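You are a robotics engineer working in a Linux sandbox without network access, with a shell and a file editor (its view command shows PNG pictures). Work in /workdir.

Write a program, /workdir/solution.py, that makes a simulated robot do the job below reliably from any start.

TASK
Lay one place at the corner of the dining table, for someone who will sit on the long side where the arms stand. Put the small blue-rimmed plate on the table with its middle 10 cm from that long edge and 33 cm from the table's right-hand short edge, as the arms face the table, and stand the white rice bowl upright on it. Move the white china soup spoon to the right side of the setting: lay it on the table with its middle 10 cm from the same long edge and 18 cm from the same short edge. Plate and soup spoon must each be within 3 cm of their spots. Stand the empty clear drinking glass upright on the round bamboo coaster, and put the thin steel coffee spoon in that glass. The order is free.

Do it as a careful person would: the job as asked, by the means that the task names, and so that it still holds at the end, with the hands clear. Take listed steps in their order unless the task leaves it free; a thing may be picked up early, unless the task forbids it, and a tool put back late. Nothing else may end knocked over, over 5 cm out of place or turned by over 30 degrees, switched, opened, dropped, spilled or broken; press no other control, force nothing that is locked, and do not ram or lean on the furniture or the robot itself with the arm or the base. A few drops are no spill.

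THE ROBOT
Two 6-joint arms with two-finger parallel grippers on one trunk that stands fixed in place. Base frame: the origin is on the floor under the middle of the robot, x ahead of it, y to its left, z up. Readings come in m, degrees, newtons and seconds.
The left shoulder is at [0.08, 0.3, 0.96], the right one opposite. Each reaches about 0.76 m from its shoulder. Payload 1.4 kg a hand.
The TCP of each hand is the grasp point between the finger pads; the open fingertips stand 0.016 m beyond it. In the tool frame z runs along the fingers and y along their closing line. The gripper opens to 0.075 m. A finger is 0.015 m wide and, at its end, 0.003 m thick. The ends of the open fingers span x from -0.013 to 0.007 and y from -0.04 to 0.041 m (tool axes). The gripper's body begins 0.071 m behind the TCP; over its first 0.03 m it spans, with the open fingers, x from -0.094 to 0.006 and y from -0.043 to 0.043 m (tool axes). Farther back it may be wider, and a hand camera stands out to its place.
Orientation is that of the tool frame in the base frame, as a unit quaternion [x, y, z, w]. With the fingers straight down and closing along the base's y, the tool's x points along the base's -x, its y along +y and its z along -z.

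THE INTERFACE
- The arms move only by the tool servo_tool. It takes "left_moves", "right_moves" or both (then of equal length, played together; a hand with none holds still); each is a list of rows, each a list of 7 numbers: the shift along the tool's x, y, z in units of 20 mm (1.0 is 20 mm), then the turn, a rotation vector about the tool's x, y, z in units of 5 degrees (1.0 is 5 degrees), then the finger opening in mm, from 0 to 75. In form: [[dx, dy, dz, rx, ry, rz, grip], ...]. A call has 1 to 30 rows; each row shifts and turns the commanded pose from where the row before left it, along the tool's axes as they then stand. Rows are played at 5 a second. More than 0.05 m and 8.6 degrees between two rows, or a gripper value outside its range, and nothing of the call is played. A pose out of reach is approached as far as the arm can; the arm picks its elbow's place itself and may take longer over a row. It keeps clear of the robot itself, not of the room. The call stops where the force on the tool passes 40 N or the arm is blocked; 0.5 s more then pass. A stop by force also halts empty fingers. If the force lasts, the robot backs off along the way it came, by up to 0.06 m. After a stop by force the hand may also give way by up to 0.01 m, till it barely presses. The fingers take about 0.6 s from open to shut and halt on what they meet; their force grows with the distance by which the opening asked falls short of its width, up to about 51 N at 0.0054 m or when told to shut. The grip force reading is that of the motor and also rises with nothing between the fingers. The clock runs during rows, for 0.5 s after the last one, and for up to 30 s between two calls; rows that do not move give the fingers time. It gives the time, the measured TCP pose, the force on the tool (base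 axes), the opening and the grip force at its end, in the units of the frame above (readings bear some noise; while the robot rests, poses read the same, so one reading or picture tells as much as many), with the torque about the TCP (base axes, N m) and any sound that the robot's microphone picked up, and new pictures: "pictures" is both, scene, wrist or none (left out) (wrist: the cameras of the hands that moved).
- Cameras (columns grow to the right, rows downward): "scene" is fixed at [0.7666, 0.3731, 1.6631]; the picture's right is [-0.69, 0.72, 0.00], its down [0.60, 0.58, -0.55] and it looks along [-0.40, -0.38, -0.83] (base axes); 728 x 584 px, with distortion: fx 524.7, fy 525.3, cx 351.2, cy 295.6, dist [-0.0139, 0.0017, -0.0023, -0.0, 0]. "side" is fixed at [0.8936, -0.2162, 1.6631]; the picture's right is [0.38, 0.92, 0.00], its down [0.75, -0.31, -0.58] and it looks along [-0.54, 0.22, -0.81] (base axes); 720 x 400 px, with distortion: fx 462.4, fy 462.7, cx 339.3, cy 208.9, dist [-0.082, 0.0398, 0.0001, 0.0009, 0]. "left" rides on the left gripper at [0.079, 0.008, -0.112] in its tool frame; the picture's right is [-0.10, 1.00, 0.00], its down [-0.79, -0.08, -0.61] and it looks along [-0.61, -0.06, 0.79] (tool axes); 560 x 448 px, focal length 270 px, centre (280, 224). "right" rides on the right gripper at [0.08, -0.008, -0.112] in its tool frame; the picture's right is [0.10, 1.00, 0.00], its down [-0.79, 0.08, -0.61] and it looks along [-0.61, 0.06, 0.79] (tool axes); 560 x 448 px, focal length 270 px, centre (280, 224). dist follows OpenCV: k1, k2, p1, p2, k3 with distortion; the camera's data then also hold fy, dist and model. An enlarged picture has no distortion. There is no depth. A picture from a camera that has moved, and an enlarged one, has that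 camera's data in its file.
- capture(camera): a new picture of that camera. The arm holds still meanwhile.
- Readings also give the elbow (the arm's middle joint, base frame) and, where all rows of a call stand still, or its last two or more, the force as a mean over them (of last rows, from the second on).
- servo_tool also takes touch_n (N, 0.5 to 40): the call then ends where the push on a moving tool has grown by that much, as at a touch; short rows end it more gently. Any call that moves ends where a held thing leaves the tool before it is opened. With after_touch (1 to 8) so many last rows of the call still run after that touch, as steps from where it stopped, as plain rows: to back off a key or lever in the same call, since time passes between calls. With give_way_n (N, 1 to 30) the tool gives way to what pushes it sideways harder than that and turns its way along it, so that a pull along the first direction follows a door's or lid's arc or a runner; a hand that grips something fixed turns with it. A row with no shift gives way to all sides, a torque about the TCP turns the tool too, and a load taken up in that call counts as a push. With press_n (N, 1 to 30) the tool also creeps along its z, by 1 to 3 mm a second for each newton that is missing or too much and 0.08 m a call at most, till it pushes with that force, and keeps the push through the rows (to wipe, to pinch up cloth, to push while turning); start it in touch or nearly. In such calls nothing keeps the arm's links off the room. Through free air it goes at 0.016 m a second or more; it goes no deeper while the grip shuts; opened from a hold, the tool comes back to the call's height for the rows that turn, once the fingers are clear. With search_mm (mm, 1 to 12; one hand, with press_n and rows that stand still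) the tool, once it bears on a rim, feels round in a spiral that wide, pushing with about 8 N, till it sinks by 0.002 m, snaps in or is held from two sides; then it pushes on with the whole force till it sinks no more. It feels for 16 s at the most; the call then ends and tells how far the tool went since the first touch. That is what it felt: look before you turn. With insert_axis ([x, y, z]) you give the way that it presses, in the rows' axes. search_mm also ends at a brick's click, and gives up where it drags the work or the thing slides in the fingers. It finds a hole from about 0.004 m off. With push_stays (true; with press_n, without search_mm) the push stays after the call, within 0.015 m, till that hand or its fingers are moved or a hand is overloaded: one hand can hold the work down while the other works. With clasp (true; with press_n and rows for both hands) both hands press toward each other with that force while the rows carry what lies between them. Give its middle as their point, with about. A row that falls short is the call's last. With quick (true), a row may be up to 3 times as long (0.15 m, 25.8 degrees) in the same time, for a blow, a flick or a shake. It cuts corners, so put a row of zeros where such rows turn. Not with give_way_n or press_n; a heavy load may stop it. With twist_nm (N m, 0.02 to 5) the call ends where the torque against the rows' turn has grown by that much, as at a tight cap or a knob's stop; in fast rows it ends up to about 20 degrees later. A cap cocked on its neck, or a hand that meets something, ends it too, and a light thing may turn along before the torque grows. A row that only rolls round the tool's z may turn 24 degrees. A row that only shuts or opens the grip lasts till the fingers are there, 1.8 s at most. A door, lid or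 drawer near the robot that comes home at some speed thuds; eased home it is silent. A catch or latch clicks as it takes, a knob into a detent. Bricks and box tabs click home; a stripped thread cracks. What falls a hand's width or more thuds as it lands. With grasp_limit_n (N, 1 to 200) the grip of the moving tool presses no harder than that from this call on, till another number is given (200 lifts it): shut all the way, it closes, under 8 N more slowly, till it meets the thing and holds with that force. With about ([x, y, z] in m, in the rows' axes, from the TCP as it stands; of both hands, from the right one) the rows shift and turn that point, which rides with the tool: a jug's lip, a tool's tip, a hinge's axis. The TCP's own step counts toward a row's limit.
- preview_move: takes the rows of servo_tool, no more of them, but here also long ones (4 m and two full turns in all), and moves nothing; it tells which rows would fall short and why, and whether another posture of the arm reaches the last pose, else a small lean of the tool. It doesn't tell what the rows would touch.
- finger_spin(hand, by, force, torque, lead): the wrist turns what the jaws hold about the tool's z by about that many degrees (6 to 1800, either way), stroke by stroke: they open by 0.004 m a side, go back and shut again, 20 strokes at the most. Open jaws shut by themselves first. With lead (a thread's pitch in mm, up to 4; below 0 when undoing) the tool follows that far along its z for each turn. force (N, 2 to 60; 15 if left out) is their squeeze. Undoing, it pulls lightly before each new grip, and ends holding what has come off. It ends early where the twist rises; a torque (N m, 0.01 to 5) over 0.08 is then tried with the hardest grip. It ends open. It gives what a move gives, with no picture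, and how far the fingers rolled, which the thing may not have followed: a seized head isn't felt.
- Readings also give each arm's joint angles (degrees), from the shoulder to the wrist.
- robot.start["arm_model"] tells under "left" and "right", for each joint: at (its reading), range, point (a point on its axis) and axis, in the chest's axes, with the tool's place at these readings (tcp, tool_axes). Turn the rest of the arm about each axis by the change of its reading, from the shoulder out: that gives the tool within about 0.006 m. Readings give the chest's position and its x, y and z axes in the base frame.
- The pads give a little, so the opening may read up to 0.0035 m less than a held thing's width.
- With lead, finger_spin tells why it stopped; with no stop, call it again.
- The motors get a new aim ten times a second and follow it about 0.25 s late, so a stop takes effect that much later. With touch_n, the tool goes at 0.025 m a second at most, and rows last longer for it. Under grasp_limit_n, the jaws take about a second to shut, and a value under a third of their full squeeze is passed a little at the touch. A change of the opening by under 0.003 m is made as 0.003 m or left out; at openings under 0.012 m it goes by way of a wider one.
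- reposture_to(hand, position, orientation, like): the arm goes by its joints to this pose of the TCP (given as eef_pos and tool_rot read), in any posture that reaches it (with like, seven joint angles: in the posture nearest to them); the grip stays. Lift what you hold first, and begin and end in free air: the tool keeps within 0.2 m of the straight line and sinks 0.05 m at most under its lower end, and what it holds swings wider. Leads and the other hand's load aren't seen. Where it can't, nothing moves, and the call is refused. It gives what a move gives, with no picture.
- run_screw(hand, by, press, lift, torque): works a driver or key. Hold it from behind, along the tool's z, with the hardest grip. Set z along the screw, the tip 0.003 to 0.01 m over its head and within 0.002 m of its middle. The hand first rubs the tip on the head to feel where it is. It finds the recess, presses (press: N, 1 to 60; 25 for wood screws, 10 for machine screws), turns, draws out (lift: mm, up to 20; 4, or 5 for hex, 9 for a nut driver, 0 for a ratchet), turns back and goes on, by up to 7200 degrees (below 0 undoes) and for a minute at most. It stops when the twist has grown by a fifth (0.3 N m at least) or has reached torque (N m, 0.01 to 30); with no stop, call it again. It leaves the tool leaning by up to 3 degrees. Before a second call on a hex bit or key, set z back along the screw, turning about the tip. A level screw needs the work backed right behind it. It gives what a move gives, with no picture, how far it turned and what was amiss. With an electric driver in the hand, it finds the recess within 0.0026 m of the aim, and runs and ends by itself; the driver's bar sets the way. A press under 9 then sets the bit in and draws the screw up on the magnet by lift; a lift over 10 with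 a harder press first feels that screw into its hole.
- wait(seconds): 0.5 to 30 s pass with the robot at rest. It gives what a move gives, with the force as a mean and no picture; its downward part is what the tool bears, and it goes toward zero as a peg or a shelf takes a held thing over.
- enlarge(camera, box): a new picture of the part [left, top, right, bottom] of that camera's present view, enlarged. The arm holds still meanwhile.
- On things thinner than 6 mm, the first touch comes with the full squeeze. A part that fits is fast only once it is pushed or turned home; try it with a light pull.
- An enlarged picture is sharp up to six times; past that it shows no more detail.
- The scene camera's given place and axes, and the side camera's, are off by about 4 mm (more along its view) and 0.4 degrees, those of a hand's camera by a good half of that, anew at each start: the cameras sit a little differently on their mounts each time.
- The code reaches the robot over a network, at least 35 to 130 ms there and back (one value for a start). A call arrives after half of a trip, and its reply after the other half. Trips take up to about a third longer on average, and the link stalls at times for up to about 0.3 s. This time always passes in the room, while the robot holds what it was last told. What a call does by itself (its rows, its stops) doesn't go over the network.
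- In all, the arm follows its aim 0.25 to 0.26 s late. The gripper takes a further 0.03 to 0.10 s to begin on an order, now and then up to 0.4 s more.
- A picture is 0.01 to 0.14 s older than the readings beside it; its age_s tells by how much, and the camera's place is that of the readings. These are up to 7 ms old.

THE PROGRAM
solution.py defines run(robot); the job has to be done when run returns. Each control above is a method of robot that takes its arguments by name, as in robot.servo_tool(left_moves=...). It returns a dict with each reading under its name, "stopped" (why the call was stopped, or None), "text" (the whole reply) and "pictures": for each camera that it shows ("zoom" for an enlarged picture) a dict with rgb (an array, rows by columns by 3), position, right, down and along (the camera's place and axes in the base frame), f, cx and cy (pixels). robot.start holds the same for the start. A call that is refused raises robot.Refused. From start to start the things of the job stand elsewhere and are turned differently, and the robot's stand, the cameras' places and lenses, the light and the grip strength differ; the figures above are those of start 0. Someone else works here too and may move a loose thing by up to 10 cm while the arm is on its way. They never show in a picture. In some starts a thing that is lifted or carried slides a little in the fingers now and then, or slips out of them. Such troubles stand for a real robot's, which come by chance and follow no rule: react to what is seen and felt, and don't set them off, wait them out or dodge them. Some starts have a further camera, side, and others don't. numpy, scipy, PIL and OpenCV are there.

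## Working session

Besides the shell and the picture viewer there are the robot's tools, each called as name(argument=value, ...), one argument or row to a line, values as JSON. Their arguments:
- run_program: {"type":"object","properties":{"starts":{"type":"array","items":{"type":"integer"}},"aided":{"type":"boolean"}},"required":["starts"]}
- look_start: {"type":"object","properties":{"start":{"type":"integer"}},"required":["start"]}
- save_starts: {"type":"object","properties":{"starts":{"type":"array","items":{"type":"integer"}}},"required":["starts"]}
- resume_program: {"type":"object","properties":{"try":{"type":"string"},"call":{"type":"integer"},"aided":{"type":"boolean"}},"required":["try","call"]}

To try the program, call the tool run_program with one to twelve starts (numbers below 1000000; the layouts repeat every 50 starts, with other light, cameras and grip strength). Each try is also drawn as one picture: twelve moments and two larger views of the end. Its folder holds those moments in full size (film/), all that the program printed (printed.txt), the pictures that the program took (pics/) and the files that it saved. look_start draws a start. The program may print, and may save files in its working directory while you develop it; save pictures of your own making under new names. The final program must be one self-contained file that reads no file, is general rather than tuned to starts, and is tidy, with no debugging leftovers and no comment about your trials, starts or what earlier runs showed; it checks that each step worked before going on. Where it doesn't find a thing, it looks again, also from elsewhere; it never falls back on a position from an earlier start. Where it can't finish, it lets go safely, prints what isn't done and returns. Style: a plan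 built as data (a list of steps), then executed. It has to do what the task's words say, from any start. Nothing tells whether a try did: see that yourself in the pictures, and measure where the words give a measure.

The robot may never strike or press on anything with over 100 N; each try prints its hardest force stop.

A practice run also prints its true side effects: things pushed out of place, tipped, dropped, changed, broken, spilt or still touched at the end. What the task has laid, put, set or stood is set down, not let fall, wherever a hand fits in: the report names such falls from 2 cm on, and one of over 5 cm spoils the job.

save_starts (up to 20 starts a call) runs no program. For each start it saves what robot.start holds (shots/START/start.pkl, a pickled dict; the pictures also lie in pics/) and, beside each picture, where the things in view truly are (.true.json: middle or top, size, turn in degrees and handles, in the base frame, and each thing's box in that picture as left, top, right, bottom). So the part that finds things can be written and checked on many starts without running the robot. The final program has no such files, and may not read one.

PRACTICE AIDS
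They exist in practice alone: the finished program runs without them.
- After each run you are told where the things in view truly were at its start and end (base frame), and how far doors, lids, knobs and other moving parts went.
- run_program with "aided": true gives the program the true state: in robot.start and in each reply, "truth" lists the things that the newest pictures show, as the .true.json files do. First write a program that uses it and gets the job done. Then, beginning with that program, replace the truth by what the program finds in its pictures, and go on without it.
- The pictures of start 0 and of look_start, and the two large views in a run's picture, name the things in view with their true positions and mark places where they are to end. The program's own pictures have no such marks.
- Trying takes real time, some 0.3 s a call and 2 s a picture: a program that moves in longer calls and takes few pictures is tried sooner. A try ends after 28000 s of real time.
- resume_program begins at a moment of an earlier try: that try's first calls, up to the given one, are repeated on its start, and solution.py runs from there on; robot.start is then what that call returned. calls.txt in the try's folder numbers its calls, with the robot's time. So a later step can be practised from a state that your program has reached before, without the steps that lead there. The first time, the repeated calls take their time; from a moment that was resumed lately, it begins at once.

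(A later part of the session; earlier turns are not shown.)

```bash
cd /workdir && cut -c1-230 runs/043_start1047/log.txt | awk 'NR<=400' | grep -n "" | sed -n '40,125p' | cut -c1-230
```

```text
40:[ 34  44.7] r look 102 change [-0.5  0.  -0.8] [-0.1  0.2  0.1] sd [0.4 0.4 0.3]
41:[ 34  44.7]    firm glass [ 0.7  1.9 -0.6] -> [ 0.2  1.9 -0.8] best 1.01
42:[ 34  44.7]    confirm notice_moves<put<run plate OK [210.  548.8   0. ] 0 [[0.85, 1.0], [0.79, 1.0]] true@34 [210. 550.  11.] yaw 0.0 tilt 0 foot 0
43:[ 34  44.7]    confirm notice_moves<put<run bowl OK [226.4  98.6   0. ] 0 [[0.94, 1.0], [0.47, 1.0]] true@34 [227. 100.  28.] yaw 72.0 tilt 0 foot 0
44:[ 34  44.7]    confirm notice_moves<put<run coaster OK [240.2 359.2   0. ] 0 [[0.7, 1.0], [0.82, 1.0]] true@34 [240. 360.   3.] yaw 0.0 tilt 0 foot 0
45:[ 34  44.7]    confirm notice_moves<put<run soup spoon OK [ 96.3 462.8   0. ] 90 [[0.96, 1.0], [0.96, 1.0]] true@34 [ 96. 463.   9.] yaw 90.0 tilt 0 foot 0
46:[ 34  44.7]    confirm notice_moves<put<run coffee spoon OK [ 82.3 353.    0. ] -179 [[0.69, 1.0], [0.89, 1.0]] true@34 [ 82. 353.   5.] yaw -177.0 tilt 0 foot 0
47:[ 35  48.2] r put<run<run at [190.  310.6  74.9] miss [0.7 2.8 4.3] [ 0.2 -0.7  0.5] w 67.0 F [-3.4, -1.2, 0.3]
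48:[ 38  48.2] r look 105 change [-0.2  0.2 -0.5] [-0.1  0.2 -0.1] sd [0.3 0.4 0.4]
49:[ 38  48.2]    firm glass [-0.6  2.5 -7.7] -> [-1.   2.4 -7.9] best 0.58
50:[ 38  48.2]    confirm notice_moves<put<run plate OK [210.  548.8   0. ] 0 [[0.85, 1.0], [0.79, 1.0]] true@38 [210. 550.  11.] yaw 0.0 tilt 0 foot 0
51:[ 38  48.2]    confirm notice_moves<put<run bowl OK [226.4  98.4   0. ] 0 [[0.94, 1.0], [0.46, 1.0]] true@38 [227. 100.  28.] yaw 72.0 tilt 0 foot 0
52:[ 38  48.2]    confirm notice_moves<put<run coaster OK [240.2 359.2   0. ] 0 [[0.67, 1.0], [0.81, 1.0]] true@38 [240. 360.   3.] yaw 0.0 tilt 0 foot 0
53:[ 38  48.2]    confirm notice_moves<put<run soup spoon OK [ 96.  462.8   0. ] 90 [[0.96, 1.0], [0.96, 1.0]] true@38 [ 96. 463.   9.] yaw 90.0 tilt 0 foot 0
54:[ 38  48.2]    confirm notice_moves<put<run coffee spoon OK [ 81.3 351.7   0. ] -176 [[0.16, 1.0], [0.87, 1.0]] true@38 [ 82. 353.   5.] yaw -177.0 tilt 0 foot 0
55:[ 39  51.0] r put<run<run at [231.7 356.1  76.7] miss [2.2 1.3 5.7] [ 0.3 -1.   0.3] w 67.0 F [-9.0, -4.9, -1.0]
56:[ 42  51.0] r look 98 change [ 0.2 -0.6 -0.6] [-0.2  0.1 -0.1] sd [0.9 0.4 0.5]
57:[ 42  51.0]    firm glass [-0.8  1.8 -7.7] -> [-1.2  2.1 -7.9] best 0.62
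58:[ 42  51.0]    confirm notice_moves<put<run plate OK [210.  548.8   0. ] 0 [[0.85, 1.0], [0.79, 1.0]] true@42 [210. 550.  11.] yaw 0.0 tilt 0 foot 0
59:[ 42  51.0]    confirm notice_moves<put<run bowl OK [226.4  98.4   0. ] 0 [[0.94, 1.0], [0.49, 1.0]] true@42 [227. 100.  28.] yaw 72.0 tilt 0 foot 0
60:[ 42  51.0]    confirm notice_moves<put<run coaster OK [240.2 358.9   0. ] 0 [[0.44, 1.0], [0.56, 1.0]] true@42 [240. 360.   3.] yaw 0.0 tilt 0 foot 0
61:[ 42  51.0]    confirm notice_moves<put<run soup spoon OK [ 95.5 463.1   0. ] 90 [[0.6, 1.0], [0.96, 1.0]] true@42 [ 96. 463.   9.] yaw 90.0 tilt 0 foot 0
62:[ 42  51.0]    confirm notice_moves<put<run coffee spoon OK [ 82.3 352.5   0. ] -177 [[-0.02, 1.0], [0.94, 1.0]] true@42 [ 82. 353.   5.] yaw -177.0 tilt 0 foot 0
63:[ 43  53.2] r go<settle<put at [232.  356.4  76.1] miss [1.6 1.3 3.1] [ 0.2 -0.2 -0.1] w 67.0 F [-1.6, -1.3, -0.1]
64:[ 44  54.7] r go<settle<put at [229.5 353.5  68.4] miss [-0.9 -1.7 -4.6] [-0.2  0.4 -0.1] w 67.0 F [12.3, 7.2, -3.0]
65:[ 45  56.2] r go<settle<put at [229.7 355.3  68.8] miss [-0.8  0.1 -4.2] [-0.2  0.2  0.3] w 67.0 F [-0.4, 0.3, -3.0]
66:[ 46  58.8] r go<set_down<put at [229.4 356.1  47.2] miss [-1.   0.9  1.2] [-0.   0.1 -0.1] w 67.0 F [6.7, 3.4, -0.2]
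67:[ 47  60.2] r press<set_down<put at [228.2 356.3  43.5] miss [3.6 3.1 5.8] [ 0.7 -1.4  0.1] w 67.0 F [2.6, 0.6, 0.3]
68:[ 47  60.2]    sank 3.7
69:[ 49  62.8] r grip 0.075 w 75.0 N 0.0 at [228.5 355.6  42.6]
70:[ 50  65.8] r go<let_go<set_down at [181.5 328.   82.2] miss [-0.7 -1.1 -5.6] [-0.5  0.5  0.1] w 75.0 F [5.8, 3.4, -1.0]
71:[ 51  67.5] r go<park<free_hand at [181.5 327.5 123.9] miss [ 0.  -0.5 -6.1] [-0.5  0.4  0.2] w 75.0 F [-1.8, -0.4, -2.8]
72:[ 52  72.2] r travel<park<free_hand at [-98.1 -73.7 258.7] miss [ 0.6  0.5 -0.3] [-0.   0.5  0. ] w 75.0 F [-0.7, 2.2, -1.4]
73:[ 54  72.2]    confirm survey<run<run plate OK [210.  548.8   0. ] 0 [[0.85, 1.0], [0.79, 1.0]] true@54 [210. 550.  11.] yaw 0.0 tilt 0 foot 0
74:[ 54  72.2]    confirm survey<run<run bowl OK [226.3  98.6   0. ] 0 [[0.95, 1.0], [0.6, 1.0]] true@54 [227. 100.  28.] yaw 72.0 tilt 0 foot 0
75:[ 54  72.2]    confirm survey<run<run coaster OK [239.4 359.2   0. ] 0 [[0.5, 1.0], [0.62, 1.0]] true@54 [240. 360.   3.] yaw 0.0 tilt 0 foot 0
76:[ 54  72.2]    confirm survey<run<run soup spoon OK [ 96.3 462.8   0. ] 90 [[0.96, 1.0], [0.96, 1.0]] true@54 [ 96. 463.   9.] yaw 90.0 tilt 0 foot 0
77:[ 54  72.2]    confirm survey<run<run coffee spoon OK [ 82.1 352.8   0. ] -179 [[0.64, 1.0], [0.88, 1.0]] true@54 [ 82. 353.   5.] yaw -177.0 tilt 0 foot 0
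78:[ 54  72.2]    confirm survey<run<run glass OK [233.4 358.    6. ] 30 [[0.61, 1.0], [0.53, 1.0]] true@54 [231. 360.  49.] yaw 99.0 tilt 0 foot 6
79:[ 54  72.2] PLAN coffee spoon left cost 2.2 direct q [31.6 66.3 45.8 50.6 97.7 29.5] -> [ 35.9  58.1  90.7 -67.1 131.8  -4.4]
80:[ 55  75.7] l grip 0.026 w 26.5 N 0.0 at [-97.3 729.4 259.4]
81:[ 56  80.2] l travel<take<take at [116.  353.5  61. ] miss [-0.2  0.2 -0.8] [-0.1  0.2  0.3] w 26.5 F [-12.1, 8.0, -1.1]
82:[ 57  80.2] l look 99 change [ -6.6   3.5 -13.6] [ 2.   0.9 -0. ] sd [0.5 0.5 1.1]
83:[ 59  80.2]    confirm take<take<run coffee spoon OK [ 83.2 351.6   0. ] -177 [[0.42, 0.72], [0.17, 1.0], [0.89, 1.0]] true@59 [ 82. 353.   5.] yaw -177.0 tilt 0 foot 0
84:[ 60  82.6] l go<take<take at [118.9 352.3  44.6] miss [ 1.6 -1.   0.8] [-0.4 -0.3 -0.2] w 26.5 F [-7.8, 5.6, -0.4]
85:[ 61  82.6] l look 27 change [0.9 1.7 4.2] [ 0.6 -0.4  0.1] sd [0.8 0.8 0.7]
86:[ 61  82.6]    confirm take<take<run coffee spoon OK [ 76.4 358.9   0. ] -177 [[0.42, 0.54]] true@61 [ 82. 353.   5.] yaw -177.0 tilt 0 foot 0
87:[ 62  85.2] l go<take<take at [115.6 353.1  10.3] miss [-1.7 -0.2 -3.4] [ 0.2  0.5 -0.3] w 26.5 F [8.8, -4.7, 1.5]
88:[ 63  86.5] l grip 0 w 0.0 N 35.2 at [114.1 353.5   7. ]
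89:[ 63  86.5] PRINT the fingers have not closed on the coffee spoon as they should
90:[ 65  89.1] l grip 0.026 w 26.0 N 0.1 at [113.7 353.8   6.4]
91:[ 66  91.7] l go<let_go<free_hand at [115.2 352.5  59.2] miss [ 0.8 -1.   7.8] [-0.5 -0.6  0.1] w 26.0 F [-11.5, 7.5, -0.2]
92:[ 67  93.3] l go<park<free_hand at [115.1 352.9  81.9] miss [-0.2  0.4  1.9] [-0.3 -0.3 -0. ] w 26.0 F [-13.0, 7.1, -1.0]
93:[ 68  97.8] l travel<park<free_hand at [-99.9 727.4 258.3] miss [-1.3 -0.6 -0.7] [-0.1  0.   0.1] w 74.7 F [0.0, -0.9, -2.5]
94:[ 70  97.8]    confirm survey<run<run plate OK [210.  548.8   0. ] 0 [[0.85, 1.0], [0.79, 1.0]] true@70 [210. 550.  11.] yaw 0.0 tilt 0 foot 0
95:[ 70  97.8]    confirm survey<run<run bowl OK [226.3  98.6   0. ] 0 [[0.95, 1.0], [0.6, 1.0]] true@70 [227. 100.  28.] yaw 72.0 tilt 0 foot 0
96:[ 70  97.8]    confirm survey<run<run coaster OK [239.4 359.2   0. ] 0 [[0.5, 1.0], [0.62, 1.0]] true@70 [240. 360.   3.] yaw 0.0 tilt 0 foot 0
97:[ 70  97.8]    confirm survey<run<run soup spoon OK [ 96.3 462.8   0. ] 90 [[0.96, 1.0], [0.96, 1.0]] true@70 [ 96. 463.   9.] yaw 90.0 tilt 0 foot 0
98:[ 70  97.8]    confirm survey<run<run glass OK [233.4 358.    6. ] 30 [[0.61, 1.0], [0.52, 1.0]] true@70 [231. 360.  49.] yaw 99.0 tilt 0 foot 6
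99:[ 71 100.9] l travel<look_from_above<survey at [ 29.5 599.5 188.8] miss [-0.5 -0.5 -1.2] [-0.  -0.  -0.1] w 74.7 F [-8.3, -0.4, -2.7]
100:[ 72 100.9] l look 264 change [ 1.4 -1.1 -0. ] [-0.3 -0.3 -0.4] sd [0.4 0.4 0.4]
101:[ 73 103.5] l travel<look_from_above<survey at [ 59.7 480.4 189. ] miss [-0.3  0.4 -1. ] [ 0.1 -0.1  0.1] w 74.7 F [0.5, 1.0, 1.5]
102:[ 74 103.5] l look 140 change [ 0.7 -0.3  0.4] [-0.3 -0.1  0.3] sd [0.5 0.7 0.6]
103:[ 75 107.1] l travel<park<look_from_above at [-100.4  729.8  257. ] miss [-1.7  1.7 -2. ] [-0.4  0.5 -0.1] w 74.7 F [-3.3, -2.9, -5.0]
104:[ 76 109.7] r travel<look_from_above<survey at [ 29.6 101.8 189.2] miss [-0.4  1.8 -0.8] [-0.1  0.   0.1] w 75.0 F [-5.7, -1.2, -1.3]
105:[ 77 109.7] r look 151 change [-0.5 -0.1  0.7] [ 0.1 -0.1  0.1] sd [0.7 0.6 0.7]
106:[ 78 112.2] r travel<look_from_above<survey at [ 59.6 239.2 188. ] miss [-0.4 -0.8 -2. ] [-0.3  0.4  0. ] w 75.0 F [1.8, 1.0, 2.1]
107:[ 79 112.2] r look 164 change [ 0.2 -0.4 -0.4] [-0.1 -0.   0. ] sd [0.4 0.6 0.5]
108:[ 80 116.1] r travel<park<look_from_above at [-97.9 -74.3 257.9] miss [ 0.8 -0.1 -1.1] [-0.1  0.2  0.1] w 75.0 F [-0.7, 1.4, -2.3]
109:[ 82 116.1]    find coffee spoon [ 80.8 363.1   0. ] -169 [0.93, 0.92, 0.88, 0.84, 0.73, 0.55] true@82 [ 81. 364.   5.] yaw -169.0 tilt 0 foot 0
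110:[ 82 116.1] PLAN coffee spoon left cost 2.8 direct q [ 30.6  63.1  49.7  49.2 100.   38.7] -> [ 36.3  57.1  89.7 -66.1 133.8  -2.5]
111:[ 83 120.5] l grip 0.026 w 26.0 N 0.0 at [-99.5 730.5 258.6]
112:[ 84 125.0] l travel<take<take at [112.3 370.7  58.9] miss [-2.   1.1 -2.8] [ 0.2  0.6 -0.1] w 26.0 F [-11.4, 7.0, -2.1]
113:[ 85 125.0] l look 15 change [0.6 0.3 1.9] [ 0.1 -0.1 -0. ] sd [1.  0.8 0.9]
114:[ 87 125.0]    confirm take<take<run coffee spoon OK [ 82.  362.6   0. ] -169 [[-0.05, 0.58], [0.19, 1.0], [0.95, 1.0]] true@87 [ 81. 364.   5.] yaw -169.0 tilt 0 foot 0
115:[ 88 127.5] l go<take<take at [114.6 369.3  43.6] miss [-0.8  0.1 -0.1] [0.2 0.5 0.1] w 26.0 F [-8.3, 5.5, 0.8]
116:[ 89 127.5] MOVED china spoon since 88 [0. 7. 0.] yaw 90.0 90.0 tilt 0
117:[ 89 127.5] l look 8 change [ 0.5 -0.5  1.6] [ 0.1 -0.2 -0.1] sd [1.  0.9 1. ]
118:[ 89 127.5]    confirm take<take<run coffee spoon OK [ 77.1 368.9   0. ] -168 [[0.42, 0.58]] true@89 [ 81. 364.   5.] yaw -169.0 tilt 0 foot 0
119:[ 90 129.8] MOVED china spoon since 89 [ 1. 66.  0.] yaw 90.0 90.0 tilt 0
120:[ 90 129.8] l go<take<take at [115.  369.7  12.4] miss [-0.4  0.5 -1.3] [ 0.1  0.  -0.1] w 26.0 F [6.3, -4.7, 0.1]
121:[ 91 131.0] l grip 0 w 0.0 N 39.7 at [113.9 369.5  11.5]
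122:[ 91 131.0] PRINT the fingers have not closed on the coffee spoon as they should
123:[ 93 133.6] l grip 0.026 w 26.0 N 0.0 at [112.6 370.3  10.4]
124:[ 94 136.1] l go<let_go<free_hand at [113.6 370.5  52.9] miss [ 0.8  0.5 -2.5] [0.1 0.3 0.1] w 26.0 F [0.8, -1.1, -1.7]
125:[ 95 137.7] l go<park<free_hand at [110.8 372.3 107. ] miss [-2.9  1.7 -3. ] [0.1 0.4 0.2] w 26.0 F [-10.0, 4.9, -4.1]
```

```bash
cd /workdir && cat parts/9_job.py
```

```text
# ---------------------------------------------------------------------------------------------
# Handling the things
# ---------------------------------------------------------------------------------------------

# Where the hands look from (x, y, azimuth, tilt): at first, and if that has not been enough.
LOOKOUTS = [
    {"left": [(0.03, 0.6, -10, 20), (0.06, 0.48, -35, 50)], "right": [(0.03, 0.1, 10, 20), (0.06, 0.24, 35, 50)]},
    {"left": [(0.1, 0.68, 0, 35), (0, 0.46, -30, 25)], "right": [(0.1, 0.06, 10, 35), (0, 0.26, 30, 25)]},
]
EMPTY = 0.0005    # the most that the opening reads with nothing between the fingers
MOST_MOVES, MOST_TRIES, MOST_STRETCHES = 32, 10, 16


def travel(arm, goal, obstacles, pace=BRISK):
    for leg in route(arm, goal, obstacles):
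        arm.follow(leg[1:], pace)


def park(scene, arm):
    """Takes the open hand up and out of the cameras' way."""
    outward = 22 if arm.side == "left" else -22
    goal = pose(arm.base + turn("z", outward) @ [0.27, 0, 0.1], aimed(outward, 20))
    if length((arm.hand - goal)[:3, 3]) < 0.02:
        return
    rises = shifted(arm.hand, np.outer(np.arange(0.13 - arm.hand[2, 3], 0.005, -0.01), UP))
    rises = [rise for rise in rises if arm.margin(rise) > 0]
    if rises:
        arm.go(rises[0], STEADY)
    arm.opening = FULLY_OPEN
    travel(arm, goal, np.vstack([scene.obstacles(), ANYTHING]))


def look_from_above(scene, arm, lookouts):
    views = []
    for x, y, azimuth, tilt in lookouts:
        travel(arm, pose([x, y, 0.19], aimed(azimuth, tilt)), np.vstack([scene.obstacles(), ANYTHING]))
        views.append(arm.look())
    park(scene, arm)
    return views


def survey(scene):
    """Sees whether all things are where they should be, and seeks those that are not."""
    scene.backdrops = scene.zoom()
    for name, where in list(scene.things.items()):
        if not on_end(where) and not scene.confirm(name, scene.backdrops):
            scene.forget(name)
    from_hands = []
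    for lookouts in LOOKOUTS:
        if len(scene.things) < len(SHAPES):
            from_hands += [view for arm in scene.arms for view in look_from_above(scene, arm, lookouts[arm.side])]
            scene.seek_missing(scene.zoom() + from_hands)


def feel_hold(arm):
    if arm.width < GRIPS[arm.load.name].widths[0]:
        raise Trouble(f"the {arm.load.name} has slipped from the hand")


def follow_slide(scene, arm, fixed):
    """Looks whether the load has slid between the fingers. If it has, the hand makes up for it."""
    feel_hold(arm)
    if not SHAPES[arm.load.name].round:    # the table's and the fingers' edges look much like a handle's
        fixed = [without_hand(view.against(old), arm.hand, arm.width) for view, old in zip(fixed, scene.backdrops)]
    views = [arm.look()], fixed
    expected, grip = arm.hand @ inverse(arm.load.hand), slid_grip(arm.load.name, views, arm.hand, arm.load.hand)
    if grip is not None:
        arm.load.hand = grip
        arm.go(expected @ grip)
    return grip is not None


def take(scene, move):
    """Nears the thing, checking twice that it is still there, grips it and lifts it clear."""
    arm, name, grips = move.arm, move.name, GRIPS[move.name]
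    grip, way_out = grips.hands[move.grip], grips.exits[move.grip]
    scene.tries.update([name, (name, arm.side, move.grip)])
    arm.grip(grips.opening)
    travel(arm, move.source @ shifted(grip, way_out), scene.obstacles())
    if not scene.confirm(name, [arm.look()] + scene.zoom(surroundings(move.source, 0.1))):
        raise Trouble(f"the {name} is no longer in its place")
    source = pose(scene.things[name][:3, 3], (move.source if SHAPES[name].round else scene.things[name])[:3, :3])
    arm.load = Load(name, move.grip, grip, source)
    near = source @ shifted(grip, 0.6 * way_out)
    arm.go(near)
    arm.settle(near)
    if not scene.shows(name, [arm.look()]) and not scene.shows(name, scene.zoom(surroundings(source, 0.1))):
        raise Trouble(f"the {name} is no longer in its place")
    arm.go(shifted(source @ grip, -grips.press * UP))
    arm.grip(0, grasp_limit_n=grips.squeeze)
    scene.forget(name)
    if not grips.widths[0] <= arm.width <= grips.widths[1]:
        raise Trouble(f"the fingers have not closed on the {name} as they should")
    arm.load.weight = grips.weight
    above = shifted(source @ grip, HOVER * UP)
    arm.go(above)
    arm.settle(above, 0.004)


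def let_go(scene, arm):
    """Opens the hand and backs it away from the thing."""
    grips, load = GRIPS[arm.load.name], arm.load
    if load.name == "coffee spoon" and "glass" in scene.things:
        where = arm.hand @ inverse(load.hand)
        scene.spoon_over_glass = on_end(where) and apart(where, scene.things["glass"]) < 2 * GLASS_RADIUS
    arm.relax()
    arm.grip(grips.opening)
    arm.load = None
    arm.go(shifted(arm.hand, (arm.hand @ inverse(load.hand))[:3, :3] @ grips.exits[load.grip]))


def set_down(scene, arm, target):
    """Lowers the thing until it sinks no more, and lets it go."""
    arm.go(shifted(target @ arm.load.hand, -0.002 * UP))
    for _ in range(6):
        if arm.press(0.01) < 0.0055:
            break
    if not on_end(target):
        scene.things[arm.load.name] = target
    let_go(scene, arm)


def put(scene, arm, target, places):
    """Carries the load stretch by stretch, by a new route if it slides or a thing is moved, and sets it down."""
    above, stretches = shifted(target, places.drop * UP), None
    for _ in range(MOST_STRETCHES):
        views = scene.zoom()
        slid, moved = follow_slide(scene, arm, views), scene.notice_moves(views)
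        if moved and not still_fits(scene, arm, target, places):
            raise Trouble(f"the place for the {arm.load.name} has changed")
        if stretches is None or slid or moved:
            legs = route(arm, above @ arm.load.hand, scene.obstacles())
            stretches = [part for leg in legs for part in np.array_split(leg[1:], len(leg) // 25 + 1)]
        if not stretches:
            arm.settle(above @ arm.load.hand)
            feel_hold(arm)
            return set_down(scene, arm, target)
        arm.follow(stretches.pop(0), STEADY)
    raise Trouble(f"the {arm.load.name} keeps sliding in the hand")


def put_aside(scene, arm):
    """Puts the load on a free place or, if that has failed twice, straight down."""
    load = arm.load
    load.attempts += 1
    if load.attempts <= 2:
        places = spare_places(scene, load.name, load.origin)
        put(scene, arm, places.poses[put_costs(scene, arm, load.name, places)[:, load.grip].argmin()], places)
    else:
        below = shifted(arm.hand @ inverse(load.hand), np.outer(np.arange(0, -0.4, -0.002), UP))
        room = gap(thing_balls(load.name), below, np.vstack([scene.obstacles(), TABLE]))
        set_down(scene, arm, below[np.argmax(room < 0.002)])


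def free_hand(scene, arm):
    """Ends whatever the hand is at, safely, and parks it."""
    if arm.load and arm.load.weight and arm.width > EMPTY:
        put_aside(scene, arm)
    elif arm.load:
        let_go(scene, arm)
    park(scene, arm)


# ---------------------------------------------------------------------------------------------
# The plan
# ---------------------------------------------------------------------------------------------

@dataclass
class Lay:
    """Lay the thing on the table with its middle at the spot, pointing away from the edge."""
    name: str
    spot: tuple
    support = None

    def __str__(self):
        return f"lay the {self.name} {100 * self.spot[0]:.0f} cm and {100 * self.spot[1]:.0f} cm from the edges"

    def places(self, scene):
        headings = np.arange(-180, 180, 6)
        costs = np.zeros(len(headings)) if SHAPES[self.name].round else np.abs(headings) / 60
        return Places(turned_about(pose([*self.spot, 0]), headings), costs)

    def holds(self, scene):
        return apart(scene.things[self.name], pose([*self.spot, 0])) < 0.018


@dataclass
class Stand:
    """Stand the thing upright in the middle of the support."""
    name: str
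    support: str

    def __str__(self):
        return f"stand the {self.name} on the {self.support}"

    def places(self, scene):
        middle = pose([*scene.things[self.support][:2, 3], SHAPES[self.support].floor])
        return Places(turned_about(middle, np.arange(0, 360, 6)), np.zeros(60), self.support)

    def holds(self, scene):
        return apart(scene.things[self.name], scene.things[self.support]) < 0.013


@dataclass
class Insert:
    """Put the spoon into the support, its bowl down and its handle leaning away from the hand."""
    name: str
    support: str

    def __str__(self):
        return f"put the {self.name} in the {self.support}"

    def places(self, scene):
        headings, leans = lattice(np.arange(0, 360, 6), [-12, -6, 0, 6, 12]).T
        roll = 0 if on_its_back(scene.things[self.name]) else 180
        tips = np.c_[-0.04 * np.sin(np.radians(leans)), np.zeros(len(leans)), np.full(len(leans), GLASS_FLOOR)]
        poses = turned_about(pose(scene.things[self.support][:3, 3]), headings) \
            @ pose(tips, turn("y", 90 + leans) @ turn("x", roll)) @ pose([-0.075, 0, -0.003])
        return Places(poses, (12 - leans) / 20, self.support, GLASS_RIM - GLASS_FLOOR + 0.035)

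    def holds(self, scene):
        return on_end(scene.things[self.name])


PLAN = [
    Stand("glass", "coaster"),
    Insert("coffee spoon", "glass"),
    Lay("soup spoon", (0.10, 0.18)),
    Lay("plate", (0.10, 0.33)),
    Stand("bowl", "plate"),
]


def in_view(scene, step):
    return all(name in scene.things for name in (step.name, step.support) if name)


def open_steps(scene):
    return [step for step in PLAN if not (in_view(scene, step) and step.holds(scene))]


def next_move(scene):
    """The move for the first open step that can be done, else one that makes room for a step."""
    steps = open_steps(scene)
    ready = [step for step in steps if in_view(scene, step) and scene.tries[step.name] < MOST_TRIES
             and step.support not in [other.name for other in steps]]
    moves = (planner(scene, step.name, step.places(scene)) for planner in (plan_move, clear_the_way) for step in ready)
    return next(filter(None, moves), None)


def run(robot):
    """Works through the plan. After the last move, three more rounds only free the hands and look."""
    scene = Scene(robot)
    for number in range(MOST_MOVES + 3):
        try:
            for arm in scene.arms:
                free_hand(scene, arm)
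            survey(scene)
            move = next_move(scene) if number < MOST_MOVES else None
            if move is None:
                break
            take(scene, move)
            put(scene, move.arm, move.target, move.places)
        except (Trouble, robot.Refused) as trouble:
            print(trouble)
    print("\n".join(f"Not done: {step}" for step in open_steps(scene)) or "The place is laid.")
```

```bash
cd /workdir && cut -c1-230 runs/043_start1047/log.txt | grep -v "confirm survey\|confirm notice" | sed -n '1,32p;86,125p' | cut -c1-200; cat parts/6_arm.py
```

```text
[  0   0.0] corner [ 409. -327.] [ 410. -330.]
[  1   2.7] l travel<park<free_hand at [-99.5 728.8 259.9] miss [-0.8  0.8  0.9] [-0.1 -0.1 -0.2] w 75.0 F [2.2, 0.1, -0.7]
[  2   4.0] r go<park<free_hand at [-12.1  23.8 129.9] miss [-1.1 -0.3 -0.1] [-0.2  0.6 -0.1] w 75.0 F [-0.5, 1.0, -1.8]
[  3   6.5] r travel<park<free_hand at [-98.7 -73.6 261.3] miss [-0.   0.6  2.3] [-0.1 -0.4  0. ] w 75.0 F [1.6, 0.9, -3.6]
[  6   9.3] l travel<look_from_above<survey at [ 30.7 601.  189.4] miss [ 0.7  1.  -0.6] [-0.  -0.1 -0.2] w 75.0 F [-5.3, 1.6, -1.9]
[  7   9.3] l look 249 change [ 1.9 -1.2  0.1] [-0.1  4.3  2. ] sd [0.5 0.6 0.7]
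[  8  12.0] l travel<look_from_above<survey at [ 59.5 480.6 190.3] miss [-0.5  0.6  0.3] [ 0.  -0.3  0.1] w 75.0 F [7.0, -0.8, 1.1]
[  9  12.0] l look 159 change [ 0.1  1.9 -3.5] [ 0.   0.4 -0.1] sd [0.5 0.8 0.6]
[ 10  15.5] l travel<park<look_from_above at [-97.4 727.8 258.1] miss [ 1.3 -0.3 -0.9] [ 0.   0.5 -0.3] w 75.0 F [-2.9, -1.5, -3.0]
[ 11  18.3] r travel<look_from_above<survey at [ 30.9 100.4 189.3] miss [ 0.9  0.4 -0.7] [-0.1 -0.   0.2] w 75.0 F [-6.6, -1.7, -3.0]
[ 12  18.3] r look 132 change [-2.1  4.8 -1.4] [ 1.1  1.2 -2.4] sd [1.  1.  1.1]
[ 13  21.1] r travel<look_from_above<survey at [ 59.4 239.1 189.6] miss [-0.6 -0.9 -0.4] [-0.4  0.3 -0.2] w 75.0 F [-1.3, -0.6, 1.6]
[ 14  21.1] r look 183 change [ 1.4 -1.1 -1.7] [-0.4  0.4  0.1] sd [0.5 0.7 0.6]
[ 15  25.0] r travel<park<look_from_above at [-98.2 -72.8 256.8] miss [ 0.5  1.4 -2.2] [0.1 0.4 0.3] w 75.0 F [-3.7, 3.2, -3.8]
[ 17  25.0]    find plate [209.7 548.8   0. ] 0 [0.85, 0.81, 0.8, 0.79, 0.69, 0.59] true@17 [210. 550.  11.] yaw 0.0 tilt 0 foot 0
[ 17  25.0]    find bowl [225.5  98.9   0. ] 0 [0.92, 0.89, 0.77, 0.64, 0.61, 0.42] true@17 [227. 100.  28.] yaw 72.0 tilt 0 foot 0
[ 17  25.0]    find coaster [237.4 359.2   0. ] 0 [0.8, 0.79, 0.72, 0.65, 0.57, 0.42] true@17 [240. 360.   3.] yaw 0.0 tilt 0 foot 0
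[ 17  25.0]    find glass [ 62.5 153.2   0. ] 0 [0.72, 0.69, 0.64, 0.45] true@17 [ 63. 155.  43.] yaw 84.0 tilt 0 foot 0
[ 17  25.0]    find soup spoon [ 96.3 462.3   0. ] 90 [0.96, 0.96, 0.96, 0.95, 0.94] true@17 [ 96. 463.   9.] yaw 90.0 tilt 0 foot 0
[ 17  25.0]    find coffee spoon [ 81.8 352.5   0. ] -177 [0.93, 0.93, 0.93, 0.87, 0.83, 0.61] true@17 [ 82. 353.   5.] yaw -177.0 tilt 0 foot 0
[ 17  25.0] PLAN glass right cost 0.1 direct q [ 17.2  23.1 137.1 -31.5  89.5  -2.9] -> [30.  66.6 52.   9.9 90.1 -2.4]
[ 18  29.4] r grip 0.075 w 75.0 N 0.0 at [-98.  -72.9 257. ]
[ 19  32.7] r travel<take<take at [  3.  134.1  84.8] miss [-0.9 -0.  -2.2] [-0.3  0.4 -0.1] w 75.0 F [2.4, 0.5, 1.9]
[ 20  32.7] r look 107 change [-0.4  0.5 -0.4] [ 0.1  0.  -0. ] sd [1.1 0.4 0.6]
[ 22  32.7]    confirm take<take<run glass OK [ 62.8 154.4   0. ] 0 [[0.46, 1.0], [0.64, 1.0], [0.75, 1.0]] true@22 [ 63. 155.  43.] yaw 84.0 tilt 0 foot 0
[ 23  35.4] r go<take<take at [ 23.5 143.3  67.3] miss [-1.1  1.3 -1.7] [-0.2  0.5  0.3] w 75.0 F [-3.0, -1.8, 1.8]
[ 24  35.4] r look 106 change [-0.1  0.5  0.3] [ 0.1 -0.   0. ] sd [0.9 0.3 0.5]
[ 24  35.4]    confirm take<take<run glass OK [ 70.6 156.9   0. ] 0 [[0.36, 1.0]] true@24 [ 63. 155.  43.] yaw 84.0 tilt 0 foot 0
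[ 25  37.9] r go<take<take at [ 55.1 150.1  40.4] miss [-0.1 -1.8 -1.6] [-0.1  0.3 -0.4] w 75.0 F [-5.6, -1.1, 3.5]
[ 26  39.4] r grip 0 w 68.3 N 24.9 at [ 55.8 150.7  40.7]
[ 27  41.7] r go<take<take at [ 56.7 153.4  68. ] miss [1.5 1.5 1. ] [-0.1 -0.4  0.3] w 68.3 F [0.0, 0.0, -4.9]
[ 30  41.7] r look 99 change [-0.1  0.4 -0.4] [-0.1  0.   0. ] sd [0.7 0.3 0.4]
[ 89 127.5] l look 8 change [ 0.5 -0.5  1.6] [ 0.1 -0.2 -0.1] sd [1.  0.9 1. ]
[ 89 127.5]    confirm take<take<run coffee spoon OK [ 77.1 368.9   0. ] -168 [[0.42, 0.58]] true@89 [ 81. 364.   5.] yaw -169.0 tilt 0 foot 0
[ 90 129.8] MOVED china spoon since 89 [ 1. 66.  0.] yaw 90.0 90.0 tilt 0
[ 90 129.8] l go<take<take at [115.  369.7  12.4] miss [-0.4  0.5 -1.3] [ 0.1  0.  -0.1] w 26.0 F [6.3, -4.7, 0.1]
[ 91 131.0] l grip 0 w 0.0 N 39.7 at [113.9 369.5  11.5]
[ 91 131.0] PRINT the fingers have not closed on the coffee spoon as they should
[ 93 133.6] l grip 0.026 w 26.0 N 0.0 at [112.6 370.3  10.4]
[ 94 136.1] l go<let_go<free_hand at [113.6 370.5  52.9] miss [ 0.8  0.5 -2.5] [0.1 0.3 0.1] w 26.0 F [0.8, -1.1, -1.7]
[ 95 137.7] l go<park<free_hand at [110.8 372.3 107. ] miss [-2.9  1.7 -3. ] [0.1 0.4 0.2] w 26.0 F [-10.0, 4.9, -4.1]
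[ 96 142.0] l travel<park<free_hand at [-97.6 728.5 265.2] miss [1.1 0.5 6.2] [ 0.1 -0.8 -0.1] w 75.0 F [3.3, -0.4, 0.8]
[ 99 145.2] l travel<look_from_above<survey at [ 29.  600.3 189.5] miss [-1.   0.3 -0.5] [-0.2  0.   0. ] w 75.0 F [-7.2, 1.1, -3.0]
[100 145.2] l look 264 change [-0.4 -1.1 -0.5] [-0.2 -0.  -0.1] sd [0.4 0.4 0.4]
[101 147.7] l travel<look_from_above<survey at [ 59.9 481.7 189.1] miss [-0.1  1.7 -0.9] [0.1 0.  0.2] w 75.0 F [2.9, -0.1, 1.3]
[102 147.7] l look 145 change [ 0.4  0.  -0.1] [-0.2 -0.   0.2] sd [0.5 0.6 0.5]
[103 151.2] l travel<park<look_from_above at [-99.3 727.  256.1] miss [-0.7 -1.  -2.9] [-0.1  0.7 -0.2] w 75.0 F [-2.7, -2.1, -2.8]
[104 154.0] r travel<look_from_above<survey at [ 29.6 101.2 189.5] miss [-0.3  1.2 -0.5] [-0.1  0.   0.2] w 75.0 F [0.0, -0.7, 0.5]
[105 154.0] r look 156 change [-0.2 -0.   0.4] [ 0.  -0.1  0.1] sd [0.6 0.6 0.6]
[106 156.5] r travel<look_from_above<survey at [ 60.2 239.6 188.1] miss [ 0.3 -0.4 -1.8] [-0.1  0.1  0.1] w 75.0 F [3.2, 2.4, 1.7]
[107 156.5] r look 164 change [-0.5 -0.1 -1. ] [-0.1  0.1  0.1] sd [0.4 0.6 0.5]
[108 160.3] r travel<park<look_from_above at [-98.4 -73.5 257.8] miss [ 0.3  0.7 -1.2] [0.2 0.3 0.2] w 75.0 F [-1.9, 1.5, -1.9]
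[110 160.3]    find soup spoon [ 97.1 534.8   0. ] 90 [0.97, 0.97, 0.97, 0.89, 0.55] true@110 [ 97. 536.   9.] yaw 90.0 tilt 0 foot 0
[110 160.3]    find coffee spoon [ 80.7 362.9   0. ] -169 [0.93, 0.91, 0.88, 0.82, 0.77, 0.55] true@110 [ 81. 364.   5.] yaw -169.0 tilt 0 foot 0
[110 160.3] PLAN coffee spoon left cost 2.8 direct q [ 30.7  62.9  50.   49.  100.1  38.7] -> [ 36.3  57.   89.9 -66.4 133.6  -2.5]
[111 165.4] l grip 0.026 w 26.2 N 0.0 at [-99.3 728.1 256.9]
[112 169.9] l travel<take<take at [111.4 369.1  58.7] miss [-2.8 -0.4 -3. ] [0.2 0.8 0.3] w 26.2 F [-10.5, 7.4, -1.5]
[113 169.9] l look 43 change [ 2.2 -6.3  5.4] [-0.2 -0.5 -0.5] sd [0.9 0.4 0.8]
[115 169.9]    confirm take<take<run coffee spoon OK [ 81.9 362.4   0. ] -169 [[0.44, 0.58], [0.19, 1.0], [0.94, 1.0]] true@115 [ 81. 364.   5.] yaw -169.0 tilt 0 foot 0
[116 172.6] l go<take<take at [114.6 368.8  42.7] miss [-0.8 -0.3 -1. ] [-0.1  0.2  0.1] w 26.2 F [-3.7, 1.3, 1.0]
[117 172.6] l look 82 change [ 6.1 -3.3  7.7] [-0.6 -0.2  0.2] sd [0.3 0.3 0.4]
[117 172.6]    confirm take<take<run coffee spoon OK [ 81.  362.1   0. ] -168 [[0.51, 0.56]] true@117 [ 81. 364.   5.] yaw -169.0 tilt 0 foot 0
[118 174.9] l go<take<take at [113.8 369.5  12.1] miss [-1.6  0.4 -1.6] [-0.   0.3 -0.1] w 26.2 F [-8.9, 6.5, 1.3]
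[119 176.2] l grip 0 w 5.5 N 50.7 at [113.1 370.2  11.5]
[120 178.4] l go<take<take at [115.  369.4  40.3] miss [-0.4  0.2 -1.4] [-0.1  0.3 -0.3] w 5.5 F [-2.4, 0.2, -2.2]
[123 178.4] l look 90 change [ 2.7 -2.4  4.9] [-0.5 -0.5 -0.1] sd [0.4 0.4 0.4]
[123 178.4]    firm coffee spoon [-1.1 -2.9 -4.1] -> [-0.  -2.2 -3.2] best 0.17
[124 181.7] l put<run<run at [140.7 432.3  70.1] miss [ 0.3 -0.2 -2. ] [0.1 0.4 0.1] w 5.5 F [5.8, -3.2, 0.2]
[127 181.7] l look 125 change [ 0.2 -1.3  3.6] [-0.6 -0.4 -0.3] sd [0.2 0.4 0.4]
[127 181.7]    firm coffee spoon [-0.5 -1.9 -1.8] -> [-0.  -1.3 -1.2] best 0.29
[128 185.3] l put<run<run at [183.7 452.8 139.5] miss [-0.5  0.6 -2.3] [0.2 0.3 0. ] w 5.5 F [8.0, -3.1, -1.6]
[131 185.3] l look 81 change [ 0.4 -0.1  1.6] [-0.3 -0.1  0.1] sd [0.7 0.6 0.6]
# ---------------------------------------------------------------------------------------------
# Moving an arm, and learning from its camera where the hand truly is
# ---------------------------------------------------------------------------------------------

FRICTION = np.radians([0.32, 0.67, 0.45, 0.36, 0.35, 0.33])    # how far a joint stays behind its aim
BACKLASH = np.radians([0.09, 0.04, 0.03, 0.02, 0.05, 0.03])    # the part of that which no reading shows
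STIFFNESS = np.array([80, 80, 80, 10, 10, 10])                 # N m a radian
# Likely size of an arm's errors: joint offsets, place and turn of its base and of its camera.
ERROR_SIZES = np.r_[np.radians([1, 1, 1, 2.5, 2.5, 2.5]), [0.008] * 3, [0.012] * 3, [0.0007] * 3, [0.005] * 3]
UNEXPLAINED = np.diag([0.0008] * 3 + [0.002] * 3) ** 2
SLOW, STEADY, BRISK = 0.008, 0.018, 0.03                       # metres a row
ROWS_A_CALL = 30


@dataclass
class Load:
    """What a hand is at: the thing, the grip's number, the hand's pose in the thing's frame, where
    the thing came from, how much of its weight the hand bears and how often it was to be put aside."""
    name: str
    grip: int
    hand: np.ndarray
    origin: np.ndarray
    weight: float = 0.0
    attempts: int = 0


class Arm:
    """Takes and gives true poses of the hand in the table frame."""

    def __init__(self, robot, side, to_table):
        start = robot.start
        self.robot, self.side, self.to_table = robot, side, to_table
        chest = to_table @ pose(start["chest position"], np.transpose(start["chest axes"]))
        self.linkage = Linkage(start["arm_model"][side], chest)
        self.base = self.linkage.points[0]
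        self.opening, self.load = FULLY_OPEN, None
        self.lead, self.sag = np.zeros(6), np.zeros(6)
        self.note(start)
        self.aim = self.angles

        picture = start["pictures"][side]
        self.mount = fit_mount(View(picture, inverse(self.linkage.tool(self.angles)) @ to_table @ camera_pose(picture)))
        self.errors, self.doubt = np.zeros(len(ERROR_SIZES)), np.diag(ERROR_SIZES ** 2)
        # The readings have the fingertips' place nearly right, however far off their direction is.
        slopes = self.slopes(self.hand_at)[:3]
        self.doubt -= self.doubt @ slopes.T @ inverse(slopes @ self.doubt @ slopes.T + 0.008 ** 2 * np.eye(3)) \
            @ slopes @ self.doubt

    def note(self, reply):
        self.angles = self.linkage.solve(self.to_table @ tool_pose(reply, self.side)) - BACKLASH * self.lead / FRICTION
        self.width = reply[f"{self.side}_gripper_width"]

    def footing(self, errors):
        return nudged(pose(self.base), errors[..., 6:12]) @ pose(-self.base)

    def hand_at(self, angles, errors=None):
        errors = self.errors if errors is None else errors
        return self.footing(errors) @ self.linkage.tool(angles + errors[..., :6])

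    def camera_at(self, angles, errors):
        return self.hand_at(angles, errors) @ nudged(pose(), errors[..., 12:]) @ self.mount

    def slopes(self, pose_at):
        """How the pose changes with each of the errors."""
        varied = self.errors + 1e-5 * np.eye(len(self.errors))
        return difference(pose_at(self.angles, self.errors), pose_at(self.angles, varied)).T / 1e-5

    @property
    def hand(self):
        return self.hand_at(self.angles)

    def angles_for(self, hands):
        return self.linkage.solve(inverse(self.footing(self.errors)) @ hands) - self.errors[:6]

    def margin(self, hands):
        return self.linkage.margin(self.angles_for(hands))

    def balls(self, opening):
        return hand_balls(opening, self.mount[:3, 3])

    def look(self):
        """A view from the hand. Its fit to the tile joints corrects the arm's errors (a Kalman step)."""
        picture = self.robot.capture(camera=self.side)["pictures"][self.side]
        view = without_hand(View(picture, self.camera_at(self.angles, self.errors)), self.hand, self.width)
        slopes = self.slopes(self.camera_at)
        spread = slopes @ self.doubt @ slopes.T + UNEXPLAINED
        change, remaining, fitting = register(view, spread, 0.6)
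        if fitting >= 20:
            gain = self.doubt @ slopes.T @ inverse(spread)
            self.errors = self.errors + gain @ change
            self.doubt = self.doubt - gain @ (spread - remaining) @ gain.T
            view.pose = nudged(view.pose, change)
        return view

    def levers(self, angles):
        centre = place(inverse(self.load.hand), SHAPES[self.load.name].level / 2 * UP[None])[0]
        return self.linkage.levers(angles, centre)

    def droop(self, angles):
        """How far the weight in the hand pulls each joint from its aim."""
        return self.load.weight * self.levers(angles) / STIFFNESS if self.load else np.zeros(6)

    def send(self, rows, **options):
        reply = self.robot.servo_tool(**{f"{self.side}_moves": rows.tolist()}, **options)
        self.note(reply)
        if reply["stopped"]:
            self.aim, self.lead, self.sag = self.angles, np.zeros(6), np.zeros(6)
            raise Trouble(reply["stopped"])
        if any("out of reach" in key for key in reply):
            self.aim = self.angles + self.lead + self.sag - self.droop(self.angles)
            raise Trouble(f"the {self.side} arm has fallen short")

    def play(self, aims, pace):
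        """Moves the aim through the joint angles, easing in and out."""
        aims = np.vstack([self.aim, aims])
        tools = self.linkage.tool(aims)
        changes = difference(tools[:-1], tools[1:])
        effort = np.r_[0, np.cumsum(np.maximum(length(changes[:, :3]), 0.25 * length(changes[:, 3:])) / pace + 1e-9)]
        count = int(np.ceil(effort[-1])) + 2
        speeds = np.minimum(np.minimum(np.arange(count), np.arange(count)[::-1]) + 1, 3)
        marks = np.r_[0, np.cumsum(speeds)] / speeds.sum() * effort[-1]
        tools = self.linkage.tool(np.transpose([np.interp(marks, effort, joint) for joint in aims.T]))
        steps = difference(pose(), inverse(tools[:-1]) @ tools[1:])
        rows = np.c_[steps[:, :3] / 0.02, np.degrees(steps[:, 3:]) / 5, np.full(count, 1000 * self.opening)]
        for batch in batches(rows, ROWS_A_CALL):
            self.send(batch)
        self.aim = aims[-1]

    def follow(self, path, pace):
        """Takes the arm along the joint angles, aiming each joint ahead by its friction."""
        leads = []
        for change in np.diff(path, axis=0, prepend=self.angles[None]):
            self.lead = np.clip(self.lead + 20 * change, -FRICTION, FRICTION)
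            leads.append(self.lead)
        self.play(path + leads + self.sag - self.droop(path), pace)

    def path(self, start, goal, bulge=np.zeros(3)):
        """Joint angles that take the hand along a line or a bow; what is level stays so."""
        ends = self.angles_for(np.array([start, goal]))
        change = difference(start, goal)
        count = int((length(change[:3]) + 2 * length(bulge)) / 0.009 + np.abs(ends[1] - ends[0]).max() / 0.06) + 2
        phase = np.linspace(0, np.pi, count + 1)[:, None]
        share = (1 - np.cos(phase)) / 2
        axes = self.hand_at(ends[0] + share * (ends[1] - ends[0]))[:, :3, :3]
        if start[2, :3] @ goal[2, :3] > np.cos(np.radians(12)):
            upward = unit(start[2, :3] + share * (goal - start)[2, :3])
            axes = rotation(np.cross(turned(axes, upward), UP)) @ axes
        return self.angles_for(pose(start[:3, 3] + share * change[:3] + np.sin(phase) * bulge, axes))

    def go(self, goal, pace=SLOW):
        path = self.path(self.hand, goal)
        if self.linkage.margin(path[-1]) < 0:
            raise Trouble(f"the {self.side} arm does not reach")
        self.follow(path[1:], pace)

    def settle(self, goal, within=0.0025):
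        """Brings the hand to the goal in free air, making up for what still holds it off."""
        for _ in range(3):
            miss = difference(self.hand, goal)
            if length(miss[:3]) < within and length(miss[3:]) < np.radians(1.5):
                return
            lag = self.aim - self.angles - self.lead - self.sag + self.droop(self.angles)
            self.sag = self.sag + 0.6 * lag
            self.go(goal)

    def press(self, depth):
        """Aims the load lower, the way that the soft joints give, so that it is not dragged along
        what it stands on. Tells how far it has sunk."""
        before, levers = self.angles, self.levers(self.angles)
        give = levers / STIFFNESS
        self.follow((before + depth * give / (levers @ give))[None], SLOW)
        return levers @ (self.angles - before)

    def relax(self):
        """Stops pushing, and carrying weight, without moving."""
        self.lead, self.sag = np.zeros(6), np.zeros(6)
        self.play(self.angles, SLOW)

    def grip(self, opening, **options):
        self.opening = opening
        self.send(np.array([[0] * 6 + [1000 * opening]] * 2, float), **options)
```

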